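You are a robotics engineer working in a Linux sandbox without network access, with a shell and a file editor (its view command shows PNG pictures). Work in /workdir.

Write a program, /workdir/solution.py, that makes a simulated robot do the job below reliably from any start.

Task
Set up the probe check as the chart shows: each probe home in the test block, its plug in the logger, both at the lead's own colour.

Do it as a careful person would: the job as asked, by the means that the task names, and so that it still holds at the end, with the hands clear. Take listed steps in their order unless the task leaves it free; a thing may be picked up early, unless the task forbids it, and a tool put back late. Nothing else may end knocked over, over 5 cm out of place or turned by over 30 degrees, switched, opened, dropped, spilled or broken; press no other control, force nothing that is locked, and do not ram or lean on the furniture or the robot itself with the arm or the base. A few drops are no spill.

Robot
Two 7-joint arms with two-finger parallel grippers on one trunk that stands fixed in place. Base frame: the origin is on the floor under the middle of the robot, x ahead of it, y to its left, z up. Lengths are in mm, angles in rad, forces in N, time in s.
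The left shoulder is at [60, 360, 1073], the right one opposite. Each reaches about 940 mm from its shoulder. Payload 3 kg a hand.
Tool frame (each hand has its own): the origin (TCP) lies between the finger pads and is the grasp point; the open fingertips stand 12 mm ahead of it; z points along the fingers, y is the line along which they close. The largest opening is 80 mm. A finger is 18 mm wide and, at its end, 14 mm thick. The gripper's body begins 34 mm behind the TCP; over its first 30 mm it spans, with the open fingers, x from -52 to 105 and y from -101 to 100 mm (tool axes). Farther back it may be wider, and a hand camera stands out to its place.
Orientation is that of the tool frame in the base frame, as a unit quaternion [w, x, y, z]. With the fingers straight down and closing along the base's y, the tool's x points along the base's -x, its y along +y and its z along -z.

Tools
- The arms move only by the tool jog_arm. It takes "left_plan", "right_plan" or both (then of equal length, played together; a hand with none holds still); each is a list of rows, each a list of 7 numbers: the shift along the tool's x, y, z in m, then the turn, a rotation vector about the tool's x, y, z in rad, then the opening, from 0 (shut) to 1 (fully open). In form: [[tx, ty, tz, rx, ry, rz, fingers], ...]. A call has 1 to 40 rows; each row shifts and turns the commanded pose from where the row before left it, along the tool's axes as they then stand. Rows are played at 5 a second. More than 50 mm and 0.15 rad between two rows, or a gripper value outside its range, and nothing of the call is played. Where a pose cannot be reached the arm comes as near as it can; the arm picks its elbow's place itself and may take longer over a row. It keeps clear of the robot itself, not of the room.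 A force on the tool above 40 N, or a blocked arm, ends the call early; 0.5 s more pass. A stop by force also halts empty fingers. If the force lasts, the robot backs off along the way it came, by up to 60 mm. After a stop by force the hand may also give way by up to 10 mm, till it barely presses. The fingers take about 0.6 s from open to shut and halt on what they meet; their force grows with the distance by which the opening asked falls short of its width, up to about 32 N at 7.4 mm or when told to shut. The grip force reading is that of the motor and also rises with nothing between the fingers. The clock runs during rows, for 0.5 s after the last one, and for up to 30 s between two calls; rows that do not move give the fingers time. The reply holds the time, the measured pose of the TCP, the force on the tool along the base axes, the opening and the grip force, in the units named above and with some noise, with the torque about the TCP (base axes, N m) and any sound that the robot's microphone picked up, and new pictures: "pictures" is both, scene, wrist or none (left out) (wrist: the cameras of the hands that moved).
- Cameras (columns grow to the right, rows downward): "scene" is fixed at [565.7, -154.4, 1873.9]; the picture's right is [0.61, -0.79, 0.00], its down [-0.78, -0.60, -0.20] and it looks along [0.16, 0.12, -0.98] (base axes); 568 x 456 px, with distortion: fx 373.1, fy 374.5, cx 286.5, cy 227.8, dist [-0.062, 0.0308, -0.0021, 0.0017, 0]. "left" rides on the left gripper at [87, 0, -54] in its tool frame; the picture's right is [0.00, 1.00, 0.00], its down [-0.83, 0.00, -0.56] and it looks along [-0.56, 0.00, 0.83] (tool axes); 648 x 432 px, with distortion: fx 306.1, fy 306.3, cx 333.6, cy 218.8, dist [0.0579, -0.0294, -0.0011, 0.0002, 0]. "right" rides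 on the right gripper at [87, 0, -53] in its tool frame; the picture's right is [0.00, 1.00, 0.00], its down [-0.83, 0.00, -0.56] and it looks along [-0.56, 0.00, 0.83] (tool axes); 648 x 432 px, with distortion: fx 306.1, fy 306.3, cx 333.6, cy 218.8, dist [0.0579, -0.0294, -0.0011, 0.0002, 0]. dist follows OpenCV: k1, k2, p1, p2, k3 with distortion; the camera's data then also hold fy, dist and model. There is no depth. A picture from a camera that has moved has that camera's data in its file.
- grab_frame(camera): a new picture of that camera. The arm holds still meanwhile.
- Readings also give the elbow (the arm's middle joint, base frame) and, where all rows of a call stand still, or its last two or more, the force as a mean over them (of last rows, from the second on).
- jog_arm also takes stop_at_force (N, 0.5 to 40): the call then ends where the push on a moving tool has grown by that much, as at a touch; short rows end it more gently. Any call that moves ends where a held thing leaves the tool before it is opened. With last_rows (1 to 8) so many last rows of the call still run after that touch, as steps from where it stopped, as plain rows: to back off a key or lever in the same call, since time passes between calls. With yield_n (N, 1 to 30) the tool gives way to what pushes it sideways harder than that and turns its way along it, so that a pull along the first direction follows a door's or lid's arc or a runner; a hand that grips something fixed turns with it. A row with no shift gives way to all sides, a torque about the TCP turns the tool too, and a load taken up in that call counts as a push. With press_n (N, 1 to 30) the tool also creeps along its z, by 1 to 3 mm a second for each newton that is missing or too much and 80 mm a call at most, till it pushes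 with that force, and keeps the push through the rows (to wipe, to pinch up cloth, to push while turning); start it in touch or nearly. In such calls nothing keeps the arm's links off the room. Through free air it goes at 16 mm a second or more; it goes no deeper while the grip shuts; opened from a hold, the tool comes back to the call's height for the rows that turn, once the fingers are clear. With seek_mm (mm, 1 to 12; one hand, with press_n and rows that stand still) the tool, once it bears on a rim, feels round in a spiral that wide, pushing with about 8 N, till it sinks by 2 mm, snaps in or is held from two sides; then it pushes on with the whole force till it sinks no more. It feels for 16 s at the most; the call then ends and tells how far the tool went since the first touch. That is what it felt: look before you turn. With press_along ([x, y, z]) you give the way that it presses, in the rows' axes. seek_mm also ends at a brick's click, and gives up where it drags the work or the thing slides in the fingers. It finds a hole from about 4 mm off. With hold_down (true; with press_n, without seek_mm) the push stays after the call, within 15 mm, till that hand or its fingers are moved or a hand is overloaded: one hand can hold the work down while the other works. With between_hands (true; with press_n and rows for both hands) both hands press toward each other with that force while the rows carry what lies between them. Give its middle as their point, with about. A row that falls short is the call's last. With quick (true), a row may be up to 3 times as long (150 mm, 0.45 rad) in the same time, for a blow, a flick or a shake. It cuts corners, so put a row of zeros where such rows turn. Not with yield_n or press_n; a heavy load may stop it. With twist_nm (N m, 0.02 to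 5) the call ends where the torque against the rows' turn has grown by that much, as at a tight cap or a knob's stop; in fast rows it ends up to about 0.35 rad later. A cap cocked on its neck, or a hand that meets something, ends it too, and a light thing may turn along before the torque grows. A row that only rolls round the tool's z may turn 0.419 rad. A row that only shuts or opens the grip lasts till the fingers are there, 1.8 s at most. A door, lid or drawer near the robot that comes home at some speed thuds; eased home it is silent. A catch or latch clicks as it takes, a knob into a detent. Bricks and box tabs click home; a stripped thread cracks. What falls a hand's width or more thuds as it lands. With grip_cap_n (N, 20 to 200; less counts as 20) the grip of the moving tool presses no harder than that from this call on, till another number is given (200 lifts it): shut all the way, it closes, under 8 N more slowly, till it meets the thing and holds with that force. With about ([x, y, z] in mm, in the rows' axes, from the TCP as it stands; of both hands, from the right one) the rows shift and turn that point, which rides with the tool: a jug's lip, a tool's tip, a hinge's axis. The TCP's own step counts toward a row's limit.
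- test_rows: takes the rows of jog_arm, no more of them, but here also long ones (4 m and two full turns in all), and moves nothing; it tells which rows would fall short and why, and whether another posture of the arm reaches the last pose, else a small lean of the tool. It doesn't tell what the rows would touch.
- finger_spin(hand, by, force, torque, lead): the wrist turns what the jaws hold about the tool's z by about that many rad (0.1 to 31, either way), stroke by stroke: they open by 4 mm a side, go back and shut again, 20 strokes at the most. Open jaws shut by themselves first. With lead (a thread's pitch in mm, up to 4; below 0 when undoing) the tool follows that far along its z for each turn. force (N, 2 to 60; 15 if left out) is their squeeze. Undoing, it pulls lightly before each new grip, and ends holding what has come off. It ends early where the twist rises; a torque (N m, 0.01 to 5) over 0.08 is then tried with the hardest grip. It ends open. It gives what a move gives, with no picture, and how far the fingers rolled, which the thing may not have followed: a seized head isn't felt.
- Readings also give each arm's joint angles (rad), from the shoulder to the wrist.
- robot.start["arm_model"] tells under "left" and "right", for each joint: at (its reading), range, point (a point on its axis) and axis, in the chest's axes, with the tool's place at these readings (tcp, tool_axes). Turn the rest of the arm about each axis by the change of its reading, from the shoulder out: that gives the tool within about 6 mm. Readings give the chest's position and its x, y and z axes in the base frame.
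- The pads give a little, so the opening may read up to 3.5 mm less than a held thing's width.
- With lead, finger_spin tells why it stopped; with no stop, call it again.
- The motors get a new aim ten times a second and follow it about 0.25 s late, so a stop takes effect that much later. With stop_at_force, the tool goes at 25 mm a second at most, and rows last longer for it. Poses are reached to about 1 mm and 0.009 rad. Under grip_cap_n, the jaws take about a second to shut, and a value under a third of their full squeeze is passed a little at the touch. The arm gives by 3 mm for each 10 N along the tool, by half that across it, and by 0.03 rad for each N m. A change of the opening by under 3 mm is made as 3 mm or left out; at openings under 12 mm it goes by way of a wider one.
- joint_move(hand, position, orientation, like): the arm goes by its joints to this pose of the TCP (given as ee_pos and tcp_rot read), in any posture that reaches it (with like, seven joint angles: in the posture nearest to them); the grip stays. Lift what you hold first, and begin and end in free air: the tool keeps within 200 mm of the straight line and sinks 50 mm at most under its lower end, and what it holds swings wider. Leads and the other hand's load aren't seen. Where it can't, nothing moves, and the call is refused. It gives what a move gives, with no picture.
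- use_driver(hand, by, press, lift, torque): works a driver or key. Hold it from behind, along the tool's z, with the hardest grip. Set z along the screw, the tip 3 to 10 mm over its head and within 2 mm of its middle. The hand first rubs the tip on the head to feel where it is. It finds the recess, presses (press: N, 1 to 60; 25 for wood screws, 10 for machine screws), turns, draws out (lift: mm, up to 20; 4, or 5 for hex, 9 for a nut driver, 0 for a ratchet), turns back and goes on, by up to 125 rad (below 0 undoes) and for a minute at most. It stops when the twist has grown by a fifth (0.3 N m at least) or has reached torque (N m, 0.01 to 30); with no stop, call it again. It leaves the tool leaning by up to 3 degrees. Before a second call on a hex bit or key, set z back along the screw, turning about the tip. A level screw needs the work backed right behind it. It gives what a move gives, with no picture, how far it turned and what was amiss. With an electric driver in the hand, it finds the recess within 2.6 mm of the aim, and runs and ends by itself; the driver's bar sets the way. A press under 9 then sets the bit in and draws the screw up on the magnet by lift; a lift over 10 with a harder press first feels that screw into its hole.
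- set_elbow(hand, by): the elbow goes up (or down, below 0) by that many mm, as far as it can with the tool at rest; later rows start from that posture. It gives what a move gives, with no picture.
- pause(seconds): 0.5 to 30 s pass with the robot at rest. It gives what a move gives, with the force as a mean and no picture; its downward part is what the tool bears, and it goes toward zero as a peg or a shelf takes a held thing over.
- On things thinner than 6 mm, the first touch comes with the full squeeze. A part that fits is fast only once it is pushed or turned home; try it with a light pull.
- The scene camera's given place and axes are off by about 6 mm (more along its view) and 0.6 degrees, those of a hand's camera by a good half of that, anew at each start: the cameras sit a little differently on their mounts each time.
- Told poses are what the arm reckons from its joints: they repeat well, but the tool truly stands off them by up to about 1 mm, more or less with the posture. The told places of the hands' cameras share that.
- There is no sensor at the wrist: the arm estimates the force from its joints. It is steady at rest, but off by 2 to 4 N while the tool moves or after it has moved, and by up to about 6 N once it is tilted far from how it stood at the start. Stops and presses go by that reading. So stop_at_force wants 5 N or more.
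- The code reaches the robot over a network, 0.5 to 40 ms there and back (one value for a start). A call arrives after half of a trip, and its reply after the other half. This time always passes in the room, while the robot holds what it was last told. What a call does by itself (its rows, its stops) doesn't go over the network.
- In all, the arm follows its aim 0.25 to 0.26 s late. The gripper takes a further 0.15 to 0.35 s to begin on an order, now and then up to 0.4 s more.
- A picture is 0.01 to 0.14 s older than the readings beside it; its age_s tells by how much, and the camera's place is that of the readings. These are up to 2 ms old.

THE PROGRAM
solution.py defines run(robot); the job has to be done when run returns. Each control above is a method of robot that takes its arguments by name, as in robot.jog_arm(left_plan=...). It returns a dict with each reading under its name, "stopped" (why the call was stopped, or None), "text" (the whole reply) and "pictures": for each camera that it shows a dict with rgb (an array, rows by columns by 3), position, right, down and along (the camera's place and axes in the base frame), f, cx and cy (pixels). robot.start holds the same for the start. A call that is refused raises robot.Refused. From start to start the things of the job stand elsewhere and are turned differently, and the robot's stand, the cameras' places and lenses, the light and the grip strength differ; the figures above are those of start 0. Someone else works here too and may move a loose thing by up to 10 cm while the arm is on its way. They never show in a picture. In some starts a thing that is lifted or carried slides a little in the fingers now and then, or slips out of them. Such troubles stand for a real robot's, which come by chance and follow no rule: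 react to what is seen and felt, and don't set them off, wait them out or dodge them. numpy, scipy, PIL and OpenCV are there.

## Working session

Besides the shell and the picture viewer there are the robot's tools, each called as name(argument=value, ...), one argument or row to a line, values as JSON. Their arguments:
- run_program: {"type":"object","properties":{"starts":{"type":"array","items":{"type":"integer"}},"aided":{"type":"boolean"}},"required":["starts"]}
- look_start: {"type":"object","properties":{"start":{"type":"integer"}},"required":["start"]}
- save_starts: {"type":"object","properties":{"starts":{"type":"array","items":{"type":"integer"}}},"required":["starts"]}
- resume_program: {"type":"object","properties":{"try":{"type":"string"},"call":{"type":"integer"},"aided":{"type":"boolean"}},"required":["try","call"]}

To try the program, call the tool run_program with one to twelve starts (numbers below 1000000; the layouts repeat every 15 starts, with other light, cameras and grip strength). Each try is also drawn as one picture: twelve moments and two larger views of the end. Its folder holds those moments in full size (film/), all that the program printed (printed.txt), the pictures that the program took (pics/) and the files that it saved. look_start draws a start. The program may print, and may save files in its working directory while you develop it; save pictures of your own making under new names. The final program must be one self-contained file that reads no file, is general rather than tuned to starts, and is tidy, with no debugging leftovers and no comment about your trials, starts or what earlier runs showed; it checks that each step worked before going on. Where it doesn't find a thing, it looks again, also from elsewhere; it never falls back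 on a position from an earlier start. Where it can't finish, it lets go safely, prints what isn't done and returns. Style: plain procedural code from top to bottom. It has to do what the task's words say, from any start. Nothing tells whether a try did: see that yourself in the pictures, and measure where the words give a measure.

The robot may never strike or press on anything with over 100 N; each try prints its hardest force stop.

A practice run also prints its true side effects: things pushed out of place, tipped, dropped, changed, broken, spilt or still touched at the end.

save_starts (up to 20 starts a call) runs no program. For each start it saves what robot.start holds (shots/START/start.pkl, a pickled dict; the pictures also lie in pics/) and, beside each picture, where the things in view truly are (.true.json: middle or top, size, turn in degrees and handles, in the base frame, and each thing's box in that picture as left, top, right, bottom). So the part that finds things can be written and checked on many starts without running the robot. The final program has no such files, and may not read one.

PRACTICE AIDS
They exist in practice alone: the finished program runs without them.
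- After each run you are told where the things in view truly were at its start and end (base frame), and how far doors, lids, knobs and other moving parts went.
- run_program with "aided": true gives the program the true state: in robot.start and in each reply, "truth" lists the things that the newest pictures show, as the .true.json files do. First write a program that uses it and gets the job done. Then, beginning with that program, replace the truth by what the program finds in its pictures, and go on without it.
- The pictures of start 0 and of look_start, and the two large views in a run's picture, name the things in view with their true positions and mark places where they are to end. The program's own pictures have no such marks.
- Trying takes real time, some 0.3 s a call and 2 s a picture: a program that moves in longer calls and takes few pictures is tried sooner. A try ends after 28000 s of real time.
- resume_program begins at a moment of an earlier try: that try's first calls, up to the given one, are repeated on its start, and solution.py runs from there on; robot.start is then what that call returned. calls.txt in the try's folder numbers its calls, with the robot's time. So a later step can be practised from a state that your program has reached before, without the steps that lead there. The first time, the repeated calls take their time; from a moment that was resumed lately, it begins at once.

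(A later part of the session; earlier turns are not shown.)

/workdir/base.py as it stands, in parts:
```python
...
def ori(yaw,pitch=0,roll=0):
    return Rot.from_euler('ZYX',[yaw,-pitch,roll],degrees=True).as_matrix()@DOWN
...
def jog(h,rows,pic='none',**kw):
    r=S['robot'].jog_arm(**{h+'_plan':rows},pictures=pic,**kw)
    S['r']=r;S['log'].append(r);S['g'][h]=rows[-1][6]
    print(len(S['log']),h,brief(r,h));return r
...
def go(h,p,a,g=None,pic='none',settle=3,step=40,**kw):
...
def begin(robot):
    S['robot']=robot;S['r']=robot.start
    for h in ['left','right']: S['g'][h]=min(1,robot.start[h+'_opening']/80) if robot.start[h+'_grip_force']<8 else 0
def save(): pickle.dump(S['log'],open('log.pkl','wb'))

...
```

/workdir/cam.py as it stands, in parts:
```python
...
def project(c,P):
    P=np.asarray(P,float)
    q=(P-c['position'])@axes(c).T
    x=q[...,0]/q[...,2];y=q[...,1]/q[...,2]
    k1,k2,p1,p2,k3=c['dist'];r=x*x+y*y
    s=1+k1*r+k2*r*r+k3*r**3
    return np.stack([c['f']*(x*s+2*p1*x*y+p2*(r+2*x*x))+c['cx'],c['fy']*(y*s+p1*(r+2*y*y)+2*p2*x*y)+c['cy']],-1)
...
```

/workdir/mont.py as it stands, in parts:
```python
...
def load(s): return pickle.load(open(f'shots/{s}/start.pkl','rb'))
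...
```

View /workdir/pics/a.png

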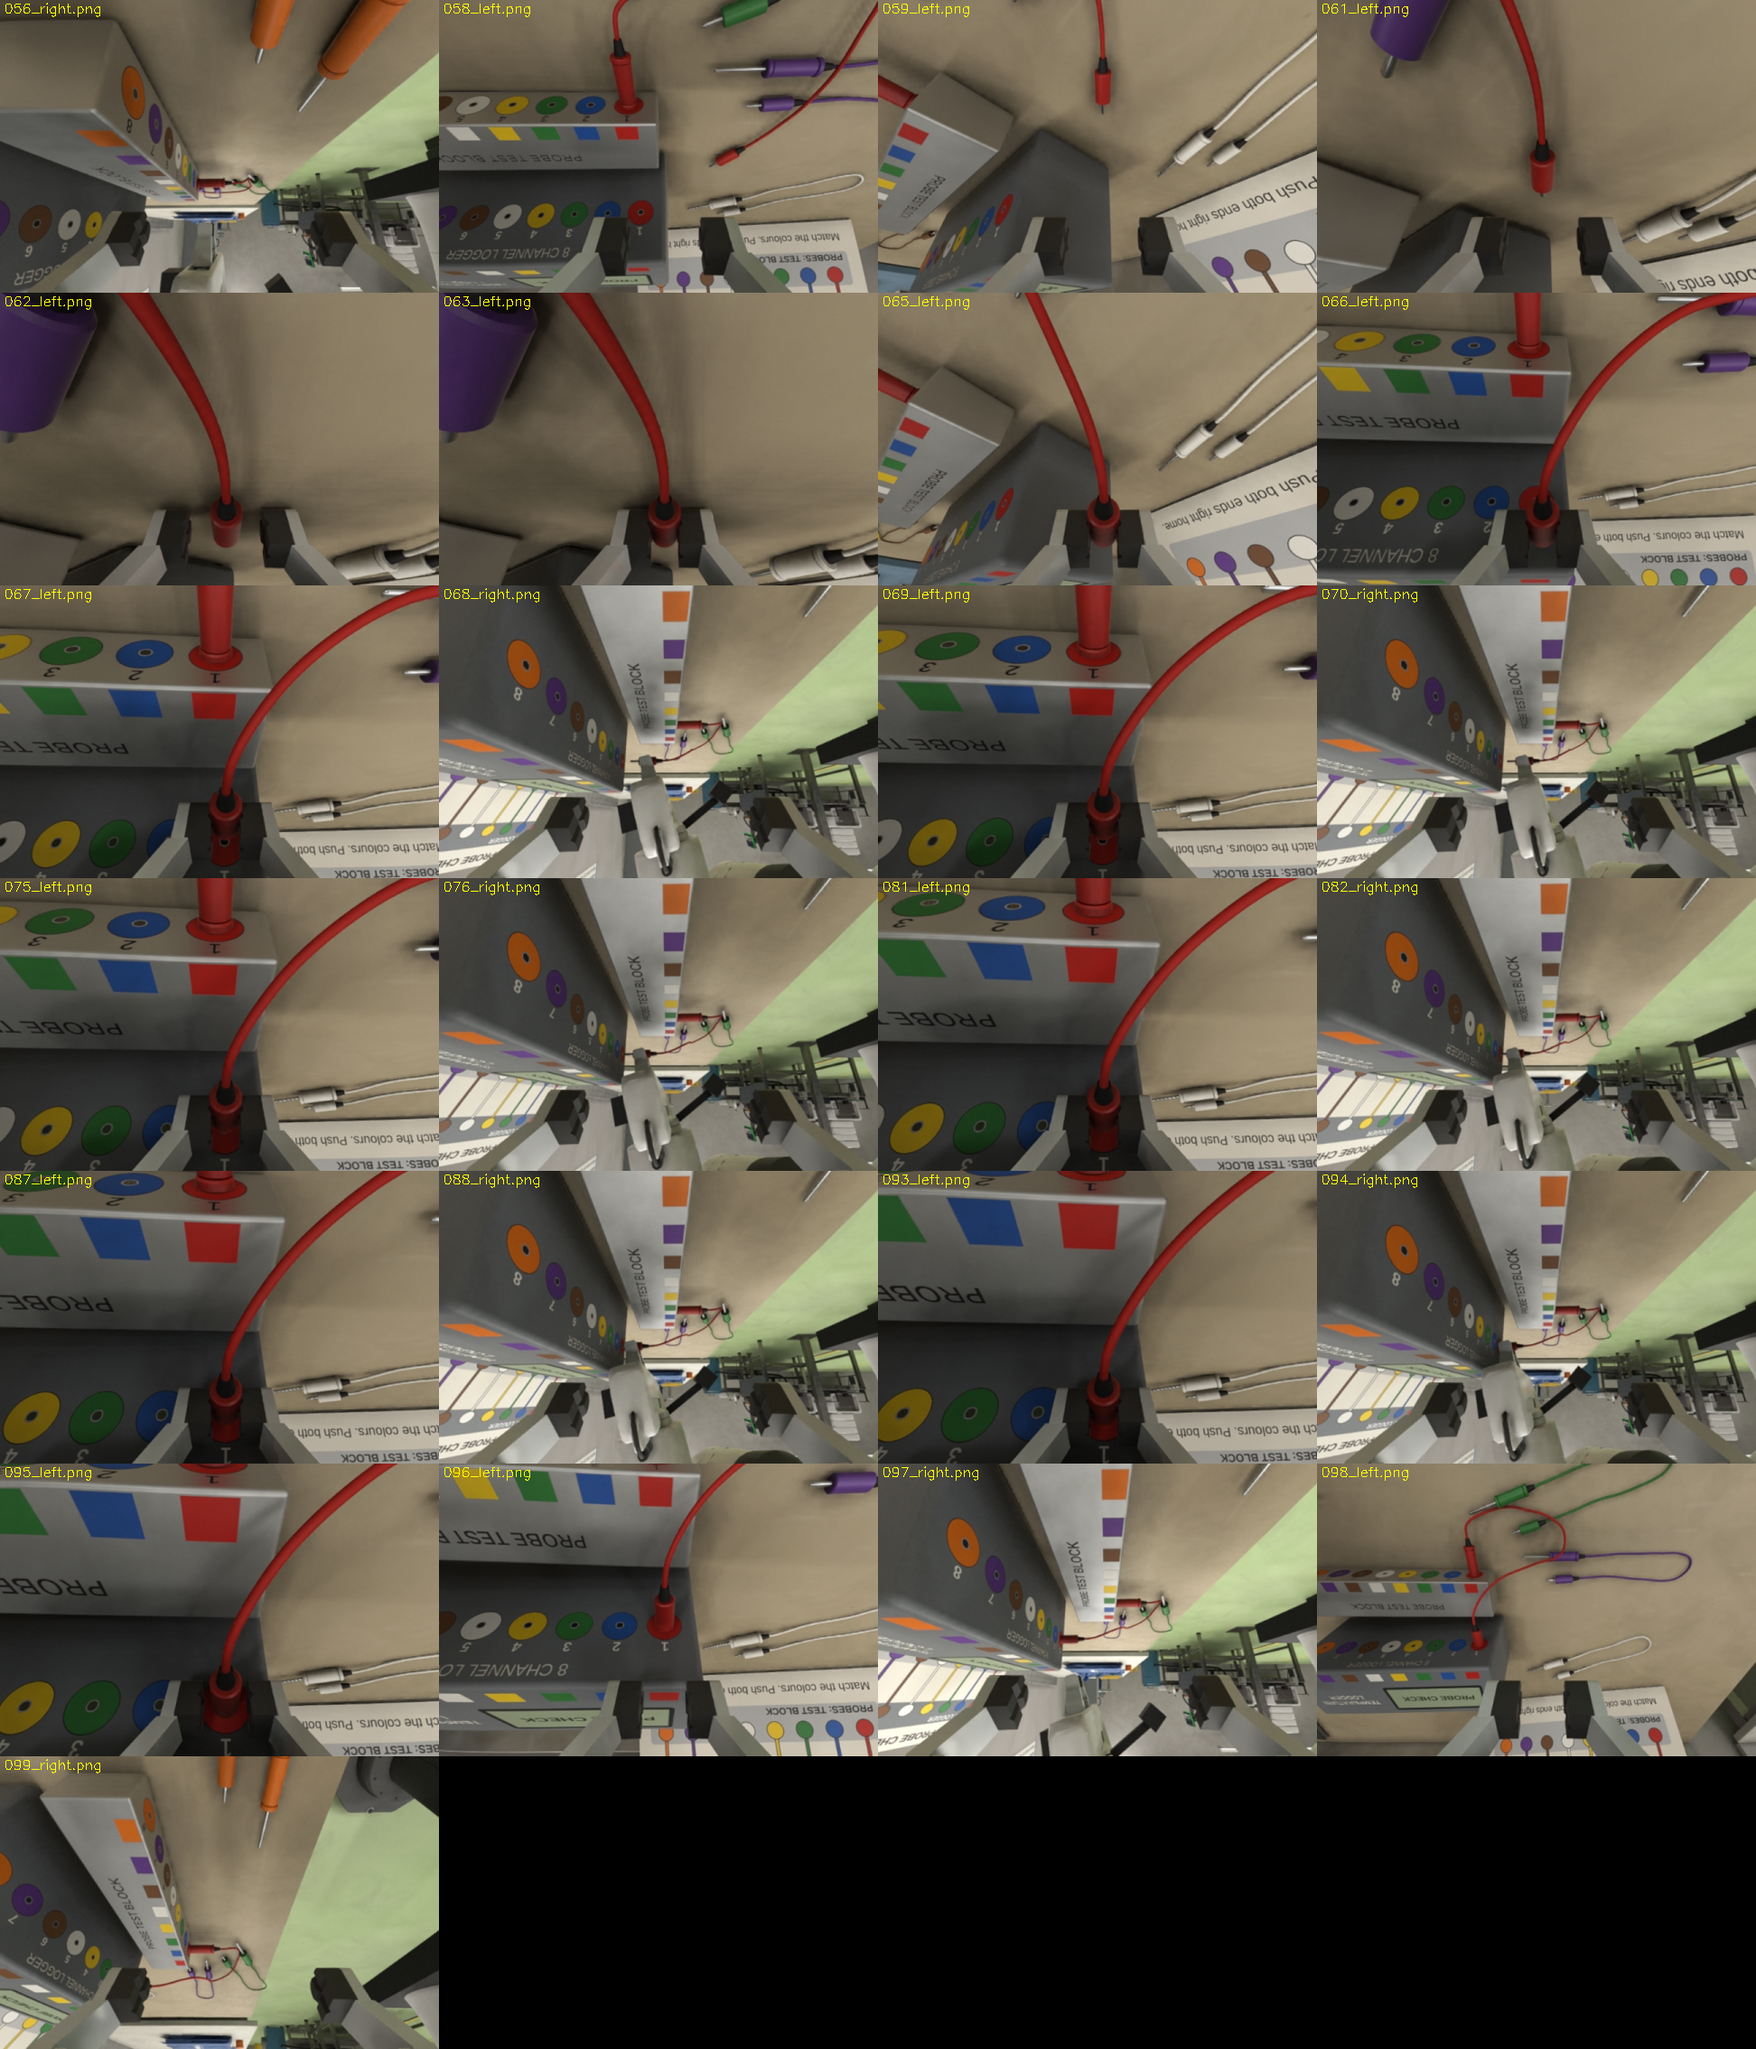

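```bash
cd /workdir; cat > reach.py <<'E'
import json,numpy as np
from base import ori
def slack(p,R,sy):
    S=np.array([60,360*sy,1073.]);z=R[:,2]
    v=p-207*z-S; a=v@z; b=np.linalg.norm(v-a*z)-88
    return 719.4-np.hypot(a,b)
for s in range(15):
    T={t['name']:t for t in json.load(open(f'shots/{s}/pics/000_scene.true.json'))['things']}
    for c in ['left','right']: T.update({t['name']:t for t in json.load(open(f'shots/{s}/pics/000_{c}.true.json'))['things']})
    for n,sy in [('white',1),('blue',-1)]:
        t=T[n+' probe'];m=np.array(t['centre']);cs=np.array(T[n+' lead']['corners'])
        b=cs[np.argmin(np.linalg.norm(cs-m,axis=1))];u=(m-b)*[1,1,0];u/=np.linalg.norm(u);hd=np.degrees(np.arctan2(u[1],u[0]))
        c=m-15*u+[0,0,8]
        o=[]
        for d,pi,ro in [(0,0,0),(0,10,0),(0,20,0),(0,20,5),(0,20,10),(20,20,10),(40,20,0),(40,20,10)]:
            o.append(max(slack(c,ori(hd+sy*d,pi,r),sy) for r in(ro,-ro)))
        print(s,n,c.round(),round(hd),np.round(o),T[n+' plug']['centre'])
E
python3 reach.py
```

```text
0 white [874. 226. 755.] -67 [-26. -10.   4.  16.  27.  34.  28.  34.] [911.0, 247.0, 746.0]
0 blue [ 884. -161.  755.] 90 [-48. -42. -37. -22.  -8.   6.  -2.  13.] [922.0, -167.0, 746.0]
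1 white [850. 267. 755.] -105 [  3.  -2. -10.   6.  21.  42.  33.  56.] [893.0, 261.0, 746.0]
1 blue [ 824. -254.  755.] 67 [27. 42. 54. 67. 78. 86. 79. 87.] [858.0, -273.0, 746.0]
2 white [861. 246. 755.] -87 [-10.  -5.  -3.  13.  27.  42.  33.  49.] [903.0, 254.0, 746.0]
2 blue [ 825. -248.  755.] 85 [26. 32. 36. 51. 65. 79. 71. 85.] [862.0, -257.0, 746.0]
3 white [818. 379. 755.] -110 [40. 26. 11. 26. 41. 65. 55. 83.] [860.0, 369.0, 746.0]
3 blue [ 845. -185.  755.] 110 [ -5. -11. -18.  -2.  14.  34.  25.  48.] [883.0, -178.0, 746.0]
4 white [849. 242. 755.] -78 [ 1. 11. 19. 33. 46. 58. 50. 62.] [889.0, 256.0, 746.0]
4 blue [ 870. -273.  755.] 93 [-15. -14. -16.   0.  15.  32.  23.  43.] [908.0, -276.0, 746.0]
5 white [818. 233. 755.] -85 [30. 37. 42. 57. 70. 84. 76. 90.] [859.0, 243.0, 746.0]
5 blue [ 888. -238.  755.] 82 [-38. -30. -24.  -9.   5.  18.  10.  23.] [925.0, -249.0, 746.0]
6 white [803. 224. 755.] -76 [ 43.  55.  64.  78.  90. 100.  93. 102.] [843.0, 239.0, 746.0]
6 blue [ 815. -280.  755.] 80 [39. 47. 52. 67. 80. 93. 85. 98.] [853.0, -294.0, 746.0]
7 white [841. 374. 755.] -97 [18. 12.  4. 21. 36. 56. 47. 70.] [883.0, 374.0, 746.0]
7 blue [ 857. -147.  755.] 60 [-26.  -4.  14.  24.  32.  35.  30.  31.] [888.0, -170.0, 746.0]
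8 white [849. 248. 755.] -65 [ 2. 19. 32. 44. 55. 62. 56. 62.] [885.0, 270.0, 746.0]
8 blue [ 841. -223.  755.] 82 [ 6. 15. 21. 36. 49. 61. 53. 66.] [878.0, -233.0, 746.0]
9 white [830. 242. 755.] -63 [19. 37. 52. 63. 74. 80. 74. 78.] [847.0, 284.0, 746.0]
9 blue [ 861. -263.  755.] 99 [ -8. -11. -15.   1.  16.  35.  26.  47.] [900.0, -262.0, 746.0]
10 white [814. 179. 755.] -70 [23. 40. 54. 66. 76. 83. 77. 83.] [850.0, 203.0, 746.0]
10 blue [ 881. -271.  755.] 84 [-27. -21. -17.  -2.  12.  26.  18.  33.] [919.0, -280.0, 746.0]
11 white [796. 263. 755.] -91 [ 55.  58.  57.  73.  88. 104.  95. 113.] [839.0, 267.0, 746.0]
11 blue [ 814. -279.  755.] 93 [40. 41. 39. 55. 70. 87. 78. 97.] [852.0, -283.0, 746.0]
12 white [840. 210. 755.] -75 [ 4. 17. 27. 41. 53. 62. 55. 65.] [880.0, 225.0, 746.0]
12 blue [ 880. -299.  755.] 57 [-23.  -4.  11.  22.  32.  38.  32.  36.] [908.0, -324.0, 746.0]
13 white [814. 175. 755.] -93 [22. 28. 30. 46. 60. 74. 66. 82.] [856.0, 178.0, 746.0]
13 blue [ 820. -375.  755.] 86 [38. 39. 37. 53. 67. 85. 76. 95.] [858.0, -382.0, 746.0]
14 white [840. 284. 755.] -89 [15. 18. 18. 34. 49. 65. 56. 74.] [882.0, 290.0, 746.0]
14 blue [ 865. -176.  755.] 89 [-26. -19. -15.   0.  14.  28.  20.  34.] [903.0, -182.0, 746.0]
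```

```bash
cd /workdir; cat base.py > solution.py; cat >> solution.py <<'E'
def run(robot):
    begin(robot)
    Z=[[0,0,0,0,0,0,0]]
    jog('left',[[-0.004,-0.0005,0,0,0,0,0]]+Z*3)
    for dy,dz in [(0,0),(2,0),(-2,0),(0,2),(0,-2),(3,0),(-3,0),(0,3),(0,-3),(4,0),(0,4)]:
        print('--- offset',dy,dz)
        jog('left',[[0,dy/1000,-dz/1000,0,0,0,0]]+Z*2)
        r=jog('left',[[-0.002,0,0,0,0,0,0]]*7+Z*2,stop_at_force=7)
        go('left',[594,97,769.5],(1.9,0),step=5,settle=2)
    save()
E
```

```text
(no output)
```

resume_program(
  try="005_start0",
  call=12,
  aided=true,
)

```text
start 0: the program ran to its end; ended at 71 s after 34 calls; force stops 0; side effects: pc red probe is still touched; picture: runs/008_start0/film.png
truly, at the start (base frame, mm): red lead middle [753.0, 320.0, 743.0]; red probe middle [718.0, 191.0, 747.0], turned -7.0 degrees; red plug middle [759.0, 206.0, 746.0], turned -7.0 degrees; blue lead middle [903.0, -278.0, 743.0]; blue probe middle [884.0, -146.0, 747.0], turned -179.0 degrees; blue plug middle [922.0, -167.0, 746.0], turned 0.0 degrees; green lead middle [545.0, 278.0, 743.0]; green probe middle [570.0, 146.0, 747.0], turned -160.0 degrees; green plug middle [602.0, 180.0, 746.0], turned 20.0 degrees; yellow lead middle [681.0, -386.0, 743.0]; yellow probe middle [644.0, -258.0, 747.0], turned -170.0 degrees; yellow plug middle [685.0, -273.0, 746.0], turned -176.0 degrees; white lead middle [847.0, 341.0, 743.0]; white probe middle [880.0, 212.0, 747.0], turned -157.0 degrees; white plug middle [911.0, 247.0, 746.0], turned 23.0 degrees; brown lead middle [739.0, -379.0, 743.0]
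truly, at the end (base frame, mm): red lead middle [607.0, 210.0, 751.0]; red probe middle [609.0, 98.0, 763.0], turned 70.0 degrees; red plug middle [758.0, 206.0, 747.0], turned 47.0 degrees; blue lead middle [903.0, -278.0, 743.0]; blue probe middle [884.0, -146.0, 747.0], turned -179.0 degrees; blue plug middle [922.0, -167.0, 746.0], turned 0.0 degrees; green lead middle [545.0, 278.0, 743.0]; green probe middle [571.0, 147.0, 748.0], turned -160.0 degrees; green plug middle [602.0, 180.0, 746.0], turned 20.0 degrees; yellow lead middle [681.0, -386.0, 743.0]; yellow probe middle [644.0, -258.0, 747.0], turned -170.0 degrees; yellow plug middle [685.0, -273.0, 746.0], turned -176.0 degrees; white lead middle [847.0, 341.0, 743.0]; white probe middle [880.0, 212.0, 747.0], turned -157.0 degrees; white plug middle [911.0, 247.0, 746.0], turned 23.0 degrees; brown lead middle [739.0, -379.0, 743.0]
 F=[-0.7, -0.9, -0.7] T=[0.13, -0.06, 0.11] o=12.6 gf=32.3 stop=None | 
      err [ 1.7 -0.3  0.8] [0.05 0.12 0.11]
--- offset 0 -3
26 left t=60.1 p=[595.7, 96.9, 766.8] q=[0.001, -0.018, 1.0, 0.001] F=[-0.5, -0.8, 0.0] T=[0.1, -0.02, 0.13] o=12.6 gf=31.8 stop=None | 
27 left t=61.5 p=[597.8, 97.3, 766.4] q=[0.001, -0.018, 1.0, 0.001] F=[-2.9, -0.2, -0.1] T=[0.05, -0.11, 0.13] o=12.6 gf=32.6 stop=stopped in row 4 (left hand): the force on the tool changed by as much as was asked; the commanded pose now lies on the row's line, as far along as the tool got | stopped in row 4 (left hand): the force on the tool changed by as much as was asked; the commanded pose now lies on the row's line, as far along as the tool got
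28 left t=62.6 p=[594.0, 96.9, 770.2] q=[0.001, -0.017, 1.0, 0.001] F=[-2.6, 0.8, -1.1] T=[-0.02, -0.19, 0.12] o=12.6 gf=32.1 stop=None | 
      err [ 0.  -0.1  0.7] [0.05 0.12 0.11]
--- offset 4 0
29 left t=63.8 p=[593.9, 100.5, 769.9] q=[0.001, -0.017, 1.0, 0.001] F=[-2.6, 0.9, -1.3] T=[-0.17, -0.25, 0.05] o=12.6 gf=32.1 stop=None | 
30 left t=65.3 p=[597.7, 101.2, 769.9] q=[0.001, -0.018, 1.0, 0.001] F=[-1.9, 0.8, -0.3] T=[-0.19, -0.14, 0.05] o=12.6 gf=32.2 stop=stopped in row 5 (left hand): the force on the tool changed by as much as was asked; the commanded pose now lies on the row's line, as far along as the tool got | stopped in row 5 (left hand): the force on the tool changed by as much as was asked; the commanded pose now lies on the row's line, as far along as the tool got
31 left t=66.6 p=[594.1, 97.1, 769.6] q=[-0.003, -0.014, 1.0, -0.002] F=[-0.2, 1.1, 0.4] T=[-0.07, -0.04, 0.0] o=12.6 gf=31.8 stop=None | 
      err [0.1 0.1 0.1] [-0.3  -0.35 -0.22]
--- offset 0 4
32 left t=67.8 p=[594.1, 97.1, 773.9] q=[-0.002, -0.013, 1.0, -0.002] F=[-1.1, 1.1, -0.6] T=[-0.02, -0.17, -0.02] o=12.6 gf=31.3 stop=None | 
33 left t=69.8 p=[605.6, 97.1, 773.0] q=[0.001, -0.013, 1.0, -0.002] F=[-0.9, 0.5, -1.2] T=[-0.03, 0.04, -0.02] o=12.6 gf=31.5 stop=stopped in row 8 (left hand): the force on the tool changed by as much as was asked; the commanded pose now lies on the row's line, as far along as the tool got | stopped in row 8 (left hand): the force on the tool changed by as much as was asked; the commanded pose now lies on the row's line, as far along as the tool got
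34 left t=71.4 p=[594.0, 96.7, 770.1] q=[-0.002, -0.017, 1.0, 0.001] F=[-0.8, 0.8, 0.2] T=[-0.05, -0.01, 0.04] o=12.6 gf=31.0 stop=None | 
      err [ 0.  -0.3  0.6] [ 0.05 -0.23  0.12]
```

```bash
cd /workdir; d=$(ls -d runs/* | tail -1); echo $d; cat $d/printed.txt | grep -v err | sed 's/q=\[[^]]*\]//; s/T=\[[^]]*\]//; s/o=12.*stop/stop/' | cut -c1-220
```

```text
runs/008_start0
1 left t=24.9 p=[594.3, 96.8, 769.5]  F=[-0.3, -1.0, -0.2]  stop=None | 
--- offset 0 0
2 left t=26.1 p=[594.3, 96.8, 769.5]  F=[-0.3, -0.9, -0.2]  stop=None | 
3 left t=28.4 p=[608.3, 97.1, 769.2]  F=[0.2, 1.2, 0.5]  stop=None | 
4 left t=29.9 p=[594.1, 97.4, 770.1]  F=[0.4, -0.5, 0.2]  stop=None | 
--- offset 2 0
5 left t=31.1 p=[594.0, 99.5, 769.6]  F=[0.1, -0.6, -0.2]  stop=None | 
6 left t=33.3 p=[606.1, 98.4, 769.5]  F=[-0.3, -2.0, -1.2]  stopped in row 8 (left hand): the force on the tool changed by as much as was asked; the commanded pose now lies on the row's line, as far along as the tool got
7 left t=34.8 p=[594.1, 97.1, 769.8]  F=[0.3, 0.5, -0.2]  stop=None | 
--- offset -2 0
8 left t=36.0 p=[593.9, 95.2, 769.7]  F=[0.1, 1.2, 0.0]  stop=None | 
9 left t=37.5 p=[599.1, 95.4, 769.5]  F=[-0.7, 0.8, 0.0]  stopped in row 5 (left hand): the force on the tool changed by as much as was asked; the commanded pose now lies on the row's line, as far along as the tool got
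10 left t=38.9 p=[594.0, 96.5, 770.1]  F=[0.8, 0.5, -1.5]  stop=None | 
--- offset 0 2
11 left t=40.0 p=[594.1, 96.5, 771.4]  F=[0.7, 0.3, -1.4]  stop=None | 
12 left t=41.6 p=[598.4, 97.0, 771.3]  F=[0.1, 0.8, 0.4]  stopped in row 5 (left hand): the force on the tool changed by as much as was asked; the commanded pose now lies on the row's line, as far along as the tool got
13 left t=42.8 p=[594.7, 96.7, 770.0]  F=[-0.1, 0.7, 0.8]  stop=None | 
--- offset 0 -2
14 left t=43.9 p=[594.7, 96.7, 768.0]  F=[0.2, 0.3, 0.6]  stop=None | 
15 left t=45.4 p=[597.7, 96.6, 767.5]  F=[-0.9, 1.4, -1.5]  stopped in row 5 (left hand): the force on the tool changed by as much as was asked; the commanded pose now lies on the row's line, as far along as the tool got
16 left t=46.5 p=[594.2, 97.5, 770.1]  F=[-0.4, 0.6, -0.5]  stop=None | 
--- offset 3 0
17 left t=47.7 p=[593.5, 100.1, 769.8]  F=[0.0, 1.4, -1.2]  stop=None | 
18 left t=49.1 p=[597.5, 100.2, 769.7]  F=[0.1, 1.4, -1.0]  stopped in row 5 (left hand): the force on the tool changed by as much as was asked; the commanded pose now lies on the row's line, as far along as the tool got
19 left t=50.3 p=[594.1, 97.5, 769.8]  F=[0.3, 1.8, -0.6]  stop=None | 
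--- offset -3 0
20 left t=51.4 p=[593.8, 93.9, 769.6]  F=[-0.1, 2.2, 0.6]  stop=None | 
21 left t=52.8 p=[598.1, 94.5, 769.4]  F=[-0.5, 1.5, 0.4]  stopped in row 4 (left hand): the force on the tool changed by as much as was asked; the commanded pose now lies on the row's line, as far along as the tool got
22 left t=53.9 p=[594.4, 97.0, 770.1]  F=[0.1, 1.5, -0.6]  stop=None | 
--- offset 0 3
23 left t=55.1 p=[594.4, 97.0, 772.4]  F=[-0.4, 1.6, -1.3]  stop=None | 
24 left t=57.4 p=[606.7, 97.1, 772.0]  F=[-3.6, 0.8, -2.8]  stop=None | 
25 left t=59.0 p=[595.7, 96.7, 770.3]  F=[-0.7, -0.9, -0.7]  stop=None | 
--- offset 0 -3
26 left t=60.1 p=[595.7, 96.9, 766.8]  F=[-0.5, -0.8, 0.0]  stop=None | 
27 left t=61.5 p=[597.8, 97.3, 766.4]  F=[-2.9, -0.2, -0.1]  stopped in row 4 (left hand): the force on the tool changed by as much as was asked; the commanded pose now lies on the row's line, as far along as the tool go
28 left t=62.6 p=[594.0, 96.9, 770.2]  F=[-2.6, 0.8, -1.1]  stop=None | 
--- offset 4 0
29 left t=63.8 p=[593.9, 100.5, 769.9]  F=[-2.6, 0.9, -1.3]  stop=None | 
30 left t=65.3 p=[597.7, 101.2, 769.9]  F=[-1.9, 0.8, -0.3]  stopped in row 5 (left hand): the force on the tool changed by as much as was asked; the commanded pose now lies on the row's line, as far along as the tool go
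31 left t=66.6 p=[594.1, 97.1, 769.6]  F=[-0.2, 1.1, 0.4]  stop=None | 
--- offset 0 4
32 left t=67.8 p=[594.1, 97.1, 773.9]  F=[-1.1, 1.1, -0.6]  stop=None | 
33 left t=69.8 p=[605.6, 97.1, 773.0]  F=[-0.9, 0.5, -1.2]  stopped in row 8 (left hand): the force on the tool changed by as much as was asked; the commanded pose now lies on the row's line, as far along as the tool got
34 left t=71.4 p=[594.0, 96.7, 770.1]  F=[-0.8, 0.8, 0.2]  stop=None | 
```

```bash
cd /workdir; cat > col0.py <<'E'
from cam import *
import pickle
np.set_printoptions(precision=2,suppress=True,linewidth=200)
out=[]
for s in range(15):
    d=pickle.load(open(f'shots/{s}/start.pkl','rb'))
    for h in ['left','right']:
        c=d['pictures'][h]
        X,Y=np.meshgrid(np.arange(520,930,1.),np.arange(-450,450,1.),indexing='ij')
        uv=project(c,np.stack([X,Y,X*0+747],-1)).astype(np.float32)
        ok=(uv[...,0]>0)&(uv[...,0]<647)&(uv[...,1]>0)&(uv[...,1]<315)
        im=cv2.remap(c['rgb'],uv[...,0],uv[...,1],cv2.INTER_CUBIC).astype(np.float32)
        t=np.median(im[ok],0)
        L=np.log(im+4)-np.log(t+4)
        a=L[...,0]-L[...,1];b=L[...,1]-L[...,2]
        sat=np.hypot(a,b)
        m=cv2.erode(((sat>.3)&ok).astype(np.uint8),np.ones((5,5)))>0
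        if s<6: print(s,h,t,np.percentile(sat[ok],[50,75]))
        out.append(np.c_[a[m],b[m],im[m]])
o=np.vstack(out)
P=np.full((800,800,3),255,np.uint8)
for a,b,*c in o[::2]:
    P[int(np.clip(400-b*180,0,799)),int(np.clip(400+a*180,0,799))]=c
for g in np.arange(-2,2.1,.5): P[int(400+g*180),::4]=0;P[::4,int(400+g*180)]=0
cv2.imwrite('pics/a.png',P[:,:,::-1])
E
python3 col0.py
```

```text
0 left [134. 122.  99.] [0.03 0.16]
0 right [149. 134. 109.] [0.03 0.17]
1 left [164. 150. 125.] [0.03 0.17]
1 right [142. 127. 102.] [0.02 0.17]
2 left [164. 150. 127.] [0.04 0.14]
2 right [164. 149. 126.] [0.04 0.17]
3 left [171. 148. 118.] [0.04 0.16]
3 right [158. 144. 114.] [0.02 0.16]
4 left [174. 149. 114.] [0.03 0.15]
4 right [183. 155. 120.] [0.05 0.15]
5 left [174. 156. 128.] [0.03 0.15]
5 right [172. 161. 138.] [0.03 0.15]
```

View /workdir/pics/a.png

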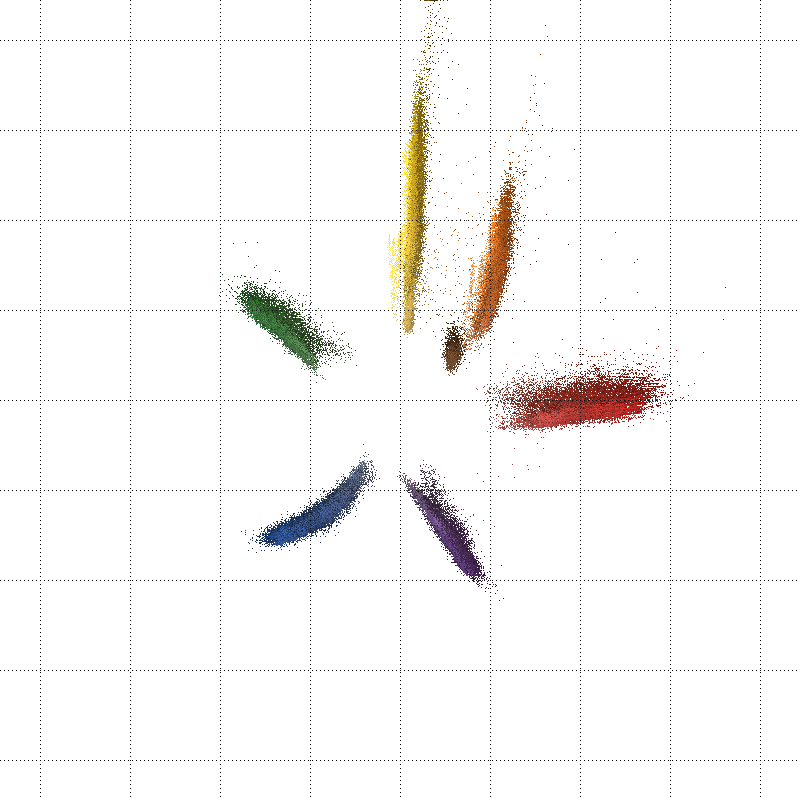

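```bash
cd /workdir; python3 - <<'E'
import cv2,numpy as np
fs=['runs/005_start0/pics/007_left.png','runs/005_start0/pics/012_left.png','runs/007_start0/pics/063_left.png','runs/007_start0/pics/066_left.png','runs/007_start0/pics/067_left.png']
ims=[cv2.resize((cv2.imread(f)[252:432,283:383]/255.)**.7*255,None,fx=3.6,fy=3.6,interpolation=cv2.INTER_CUBIC) for f in fs]
cv2.imwrite('pics/a.png',np.hstack(ims))
E
```

```text
[ WARN:0@0.374] global loadsave.cpp:1063 imwrite_ Unsupported depth image for selected encoder is fallbacked to CV_8U.
```

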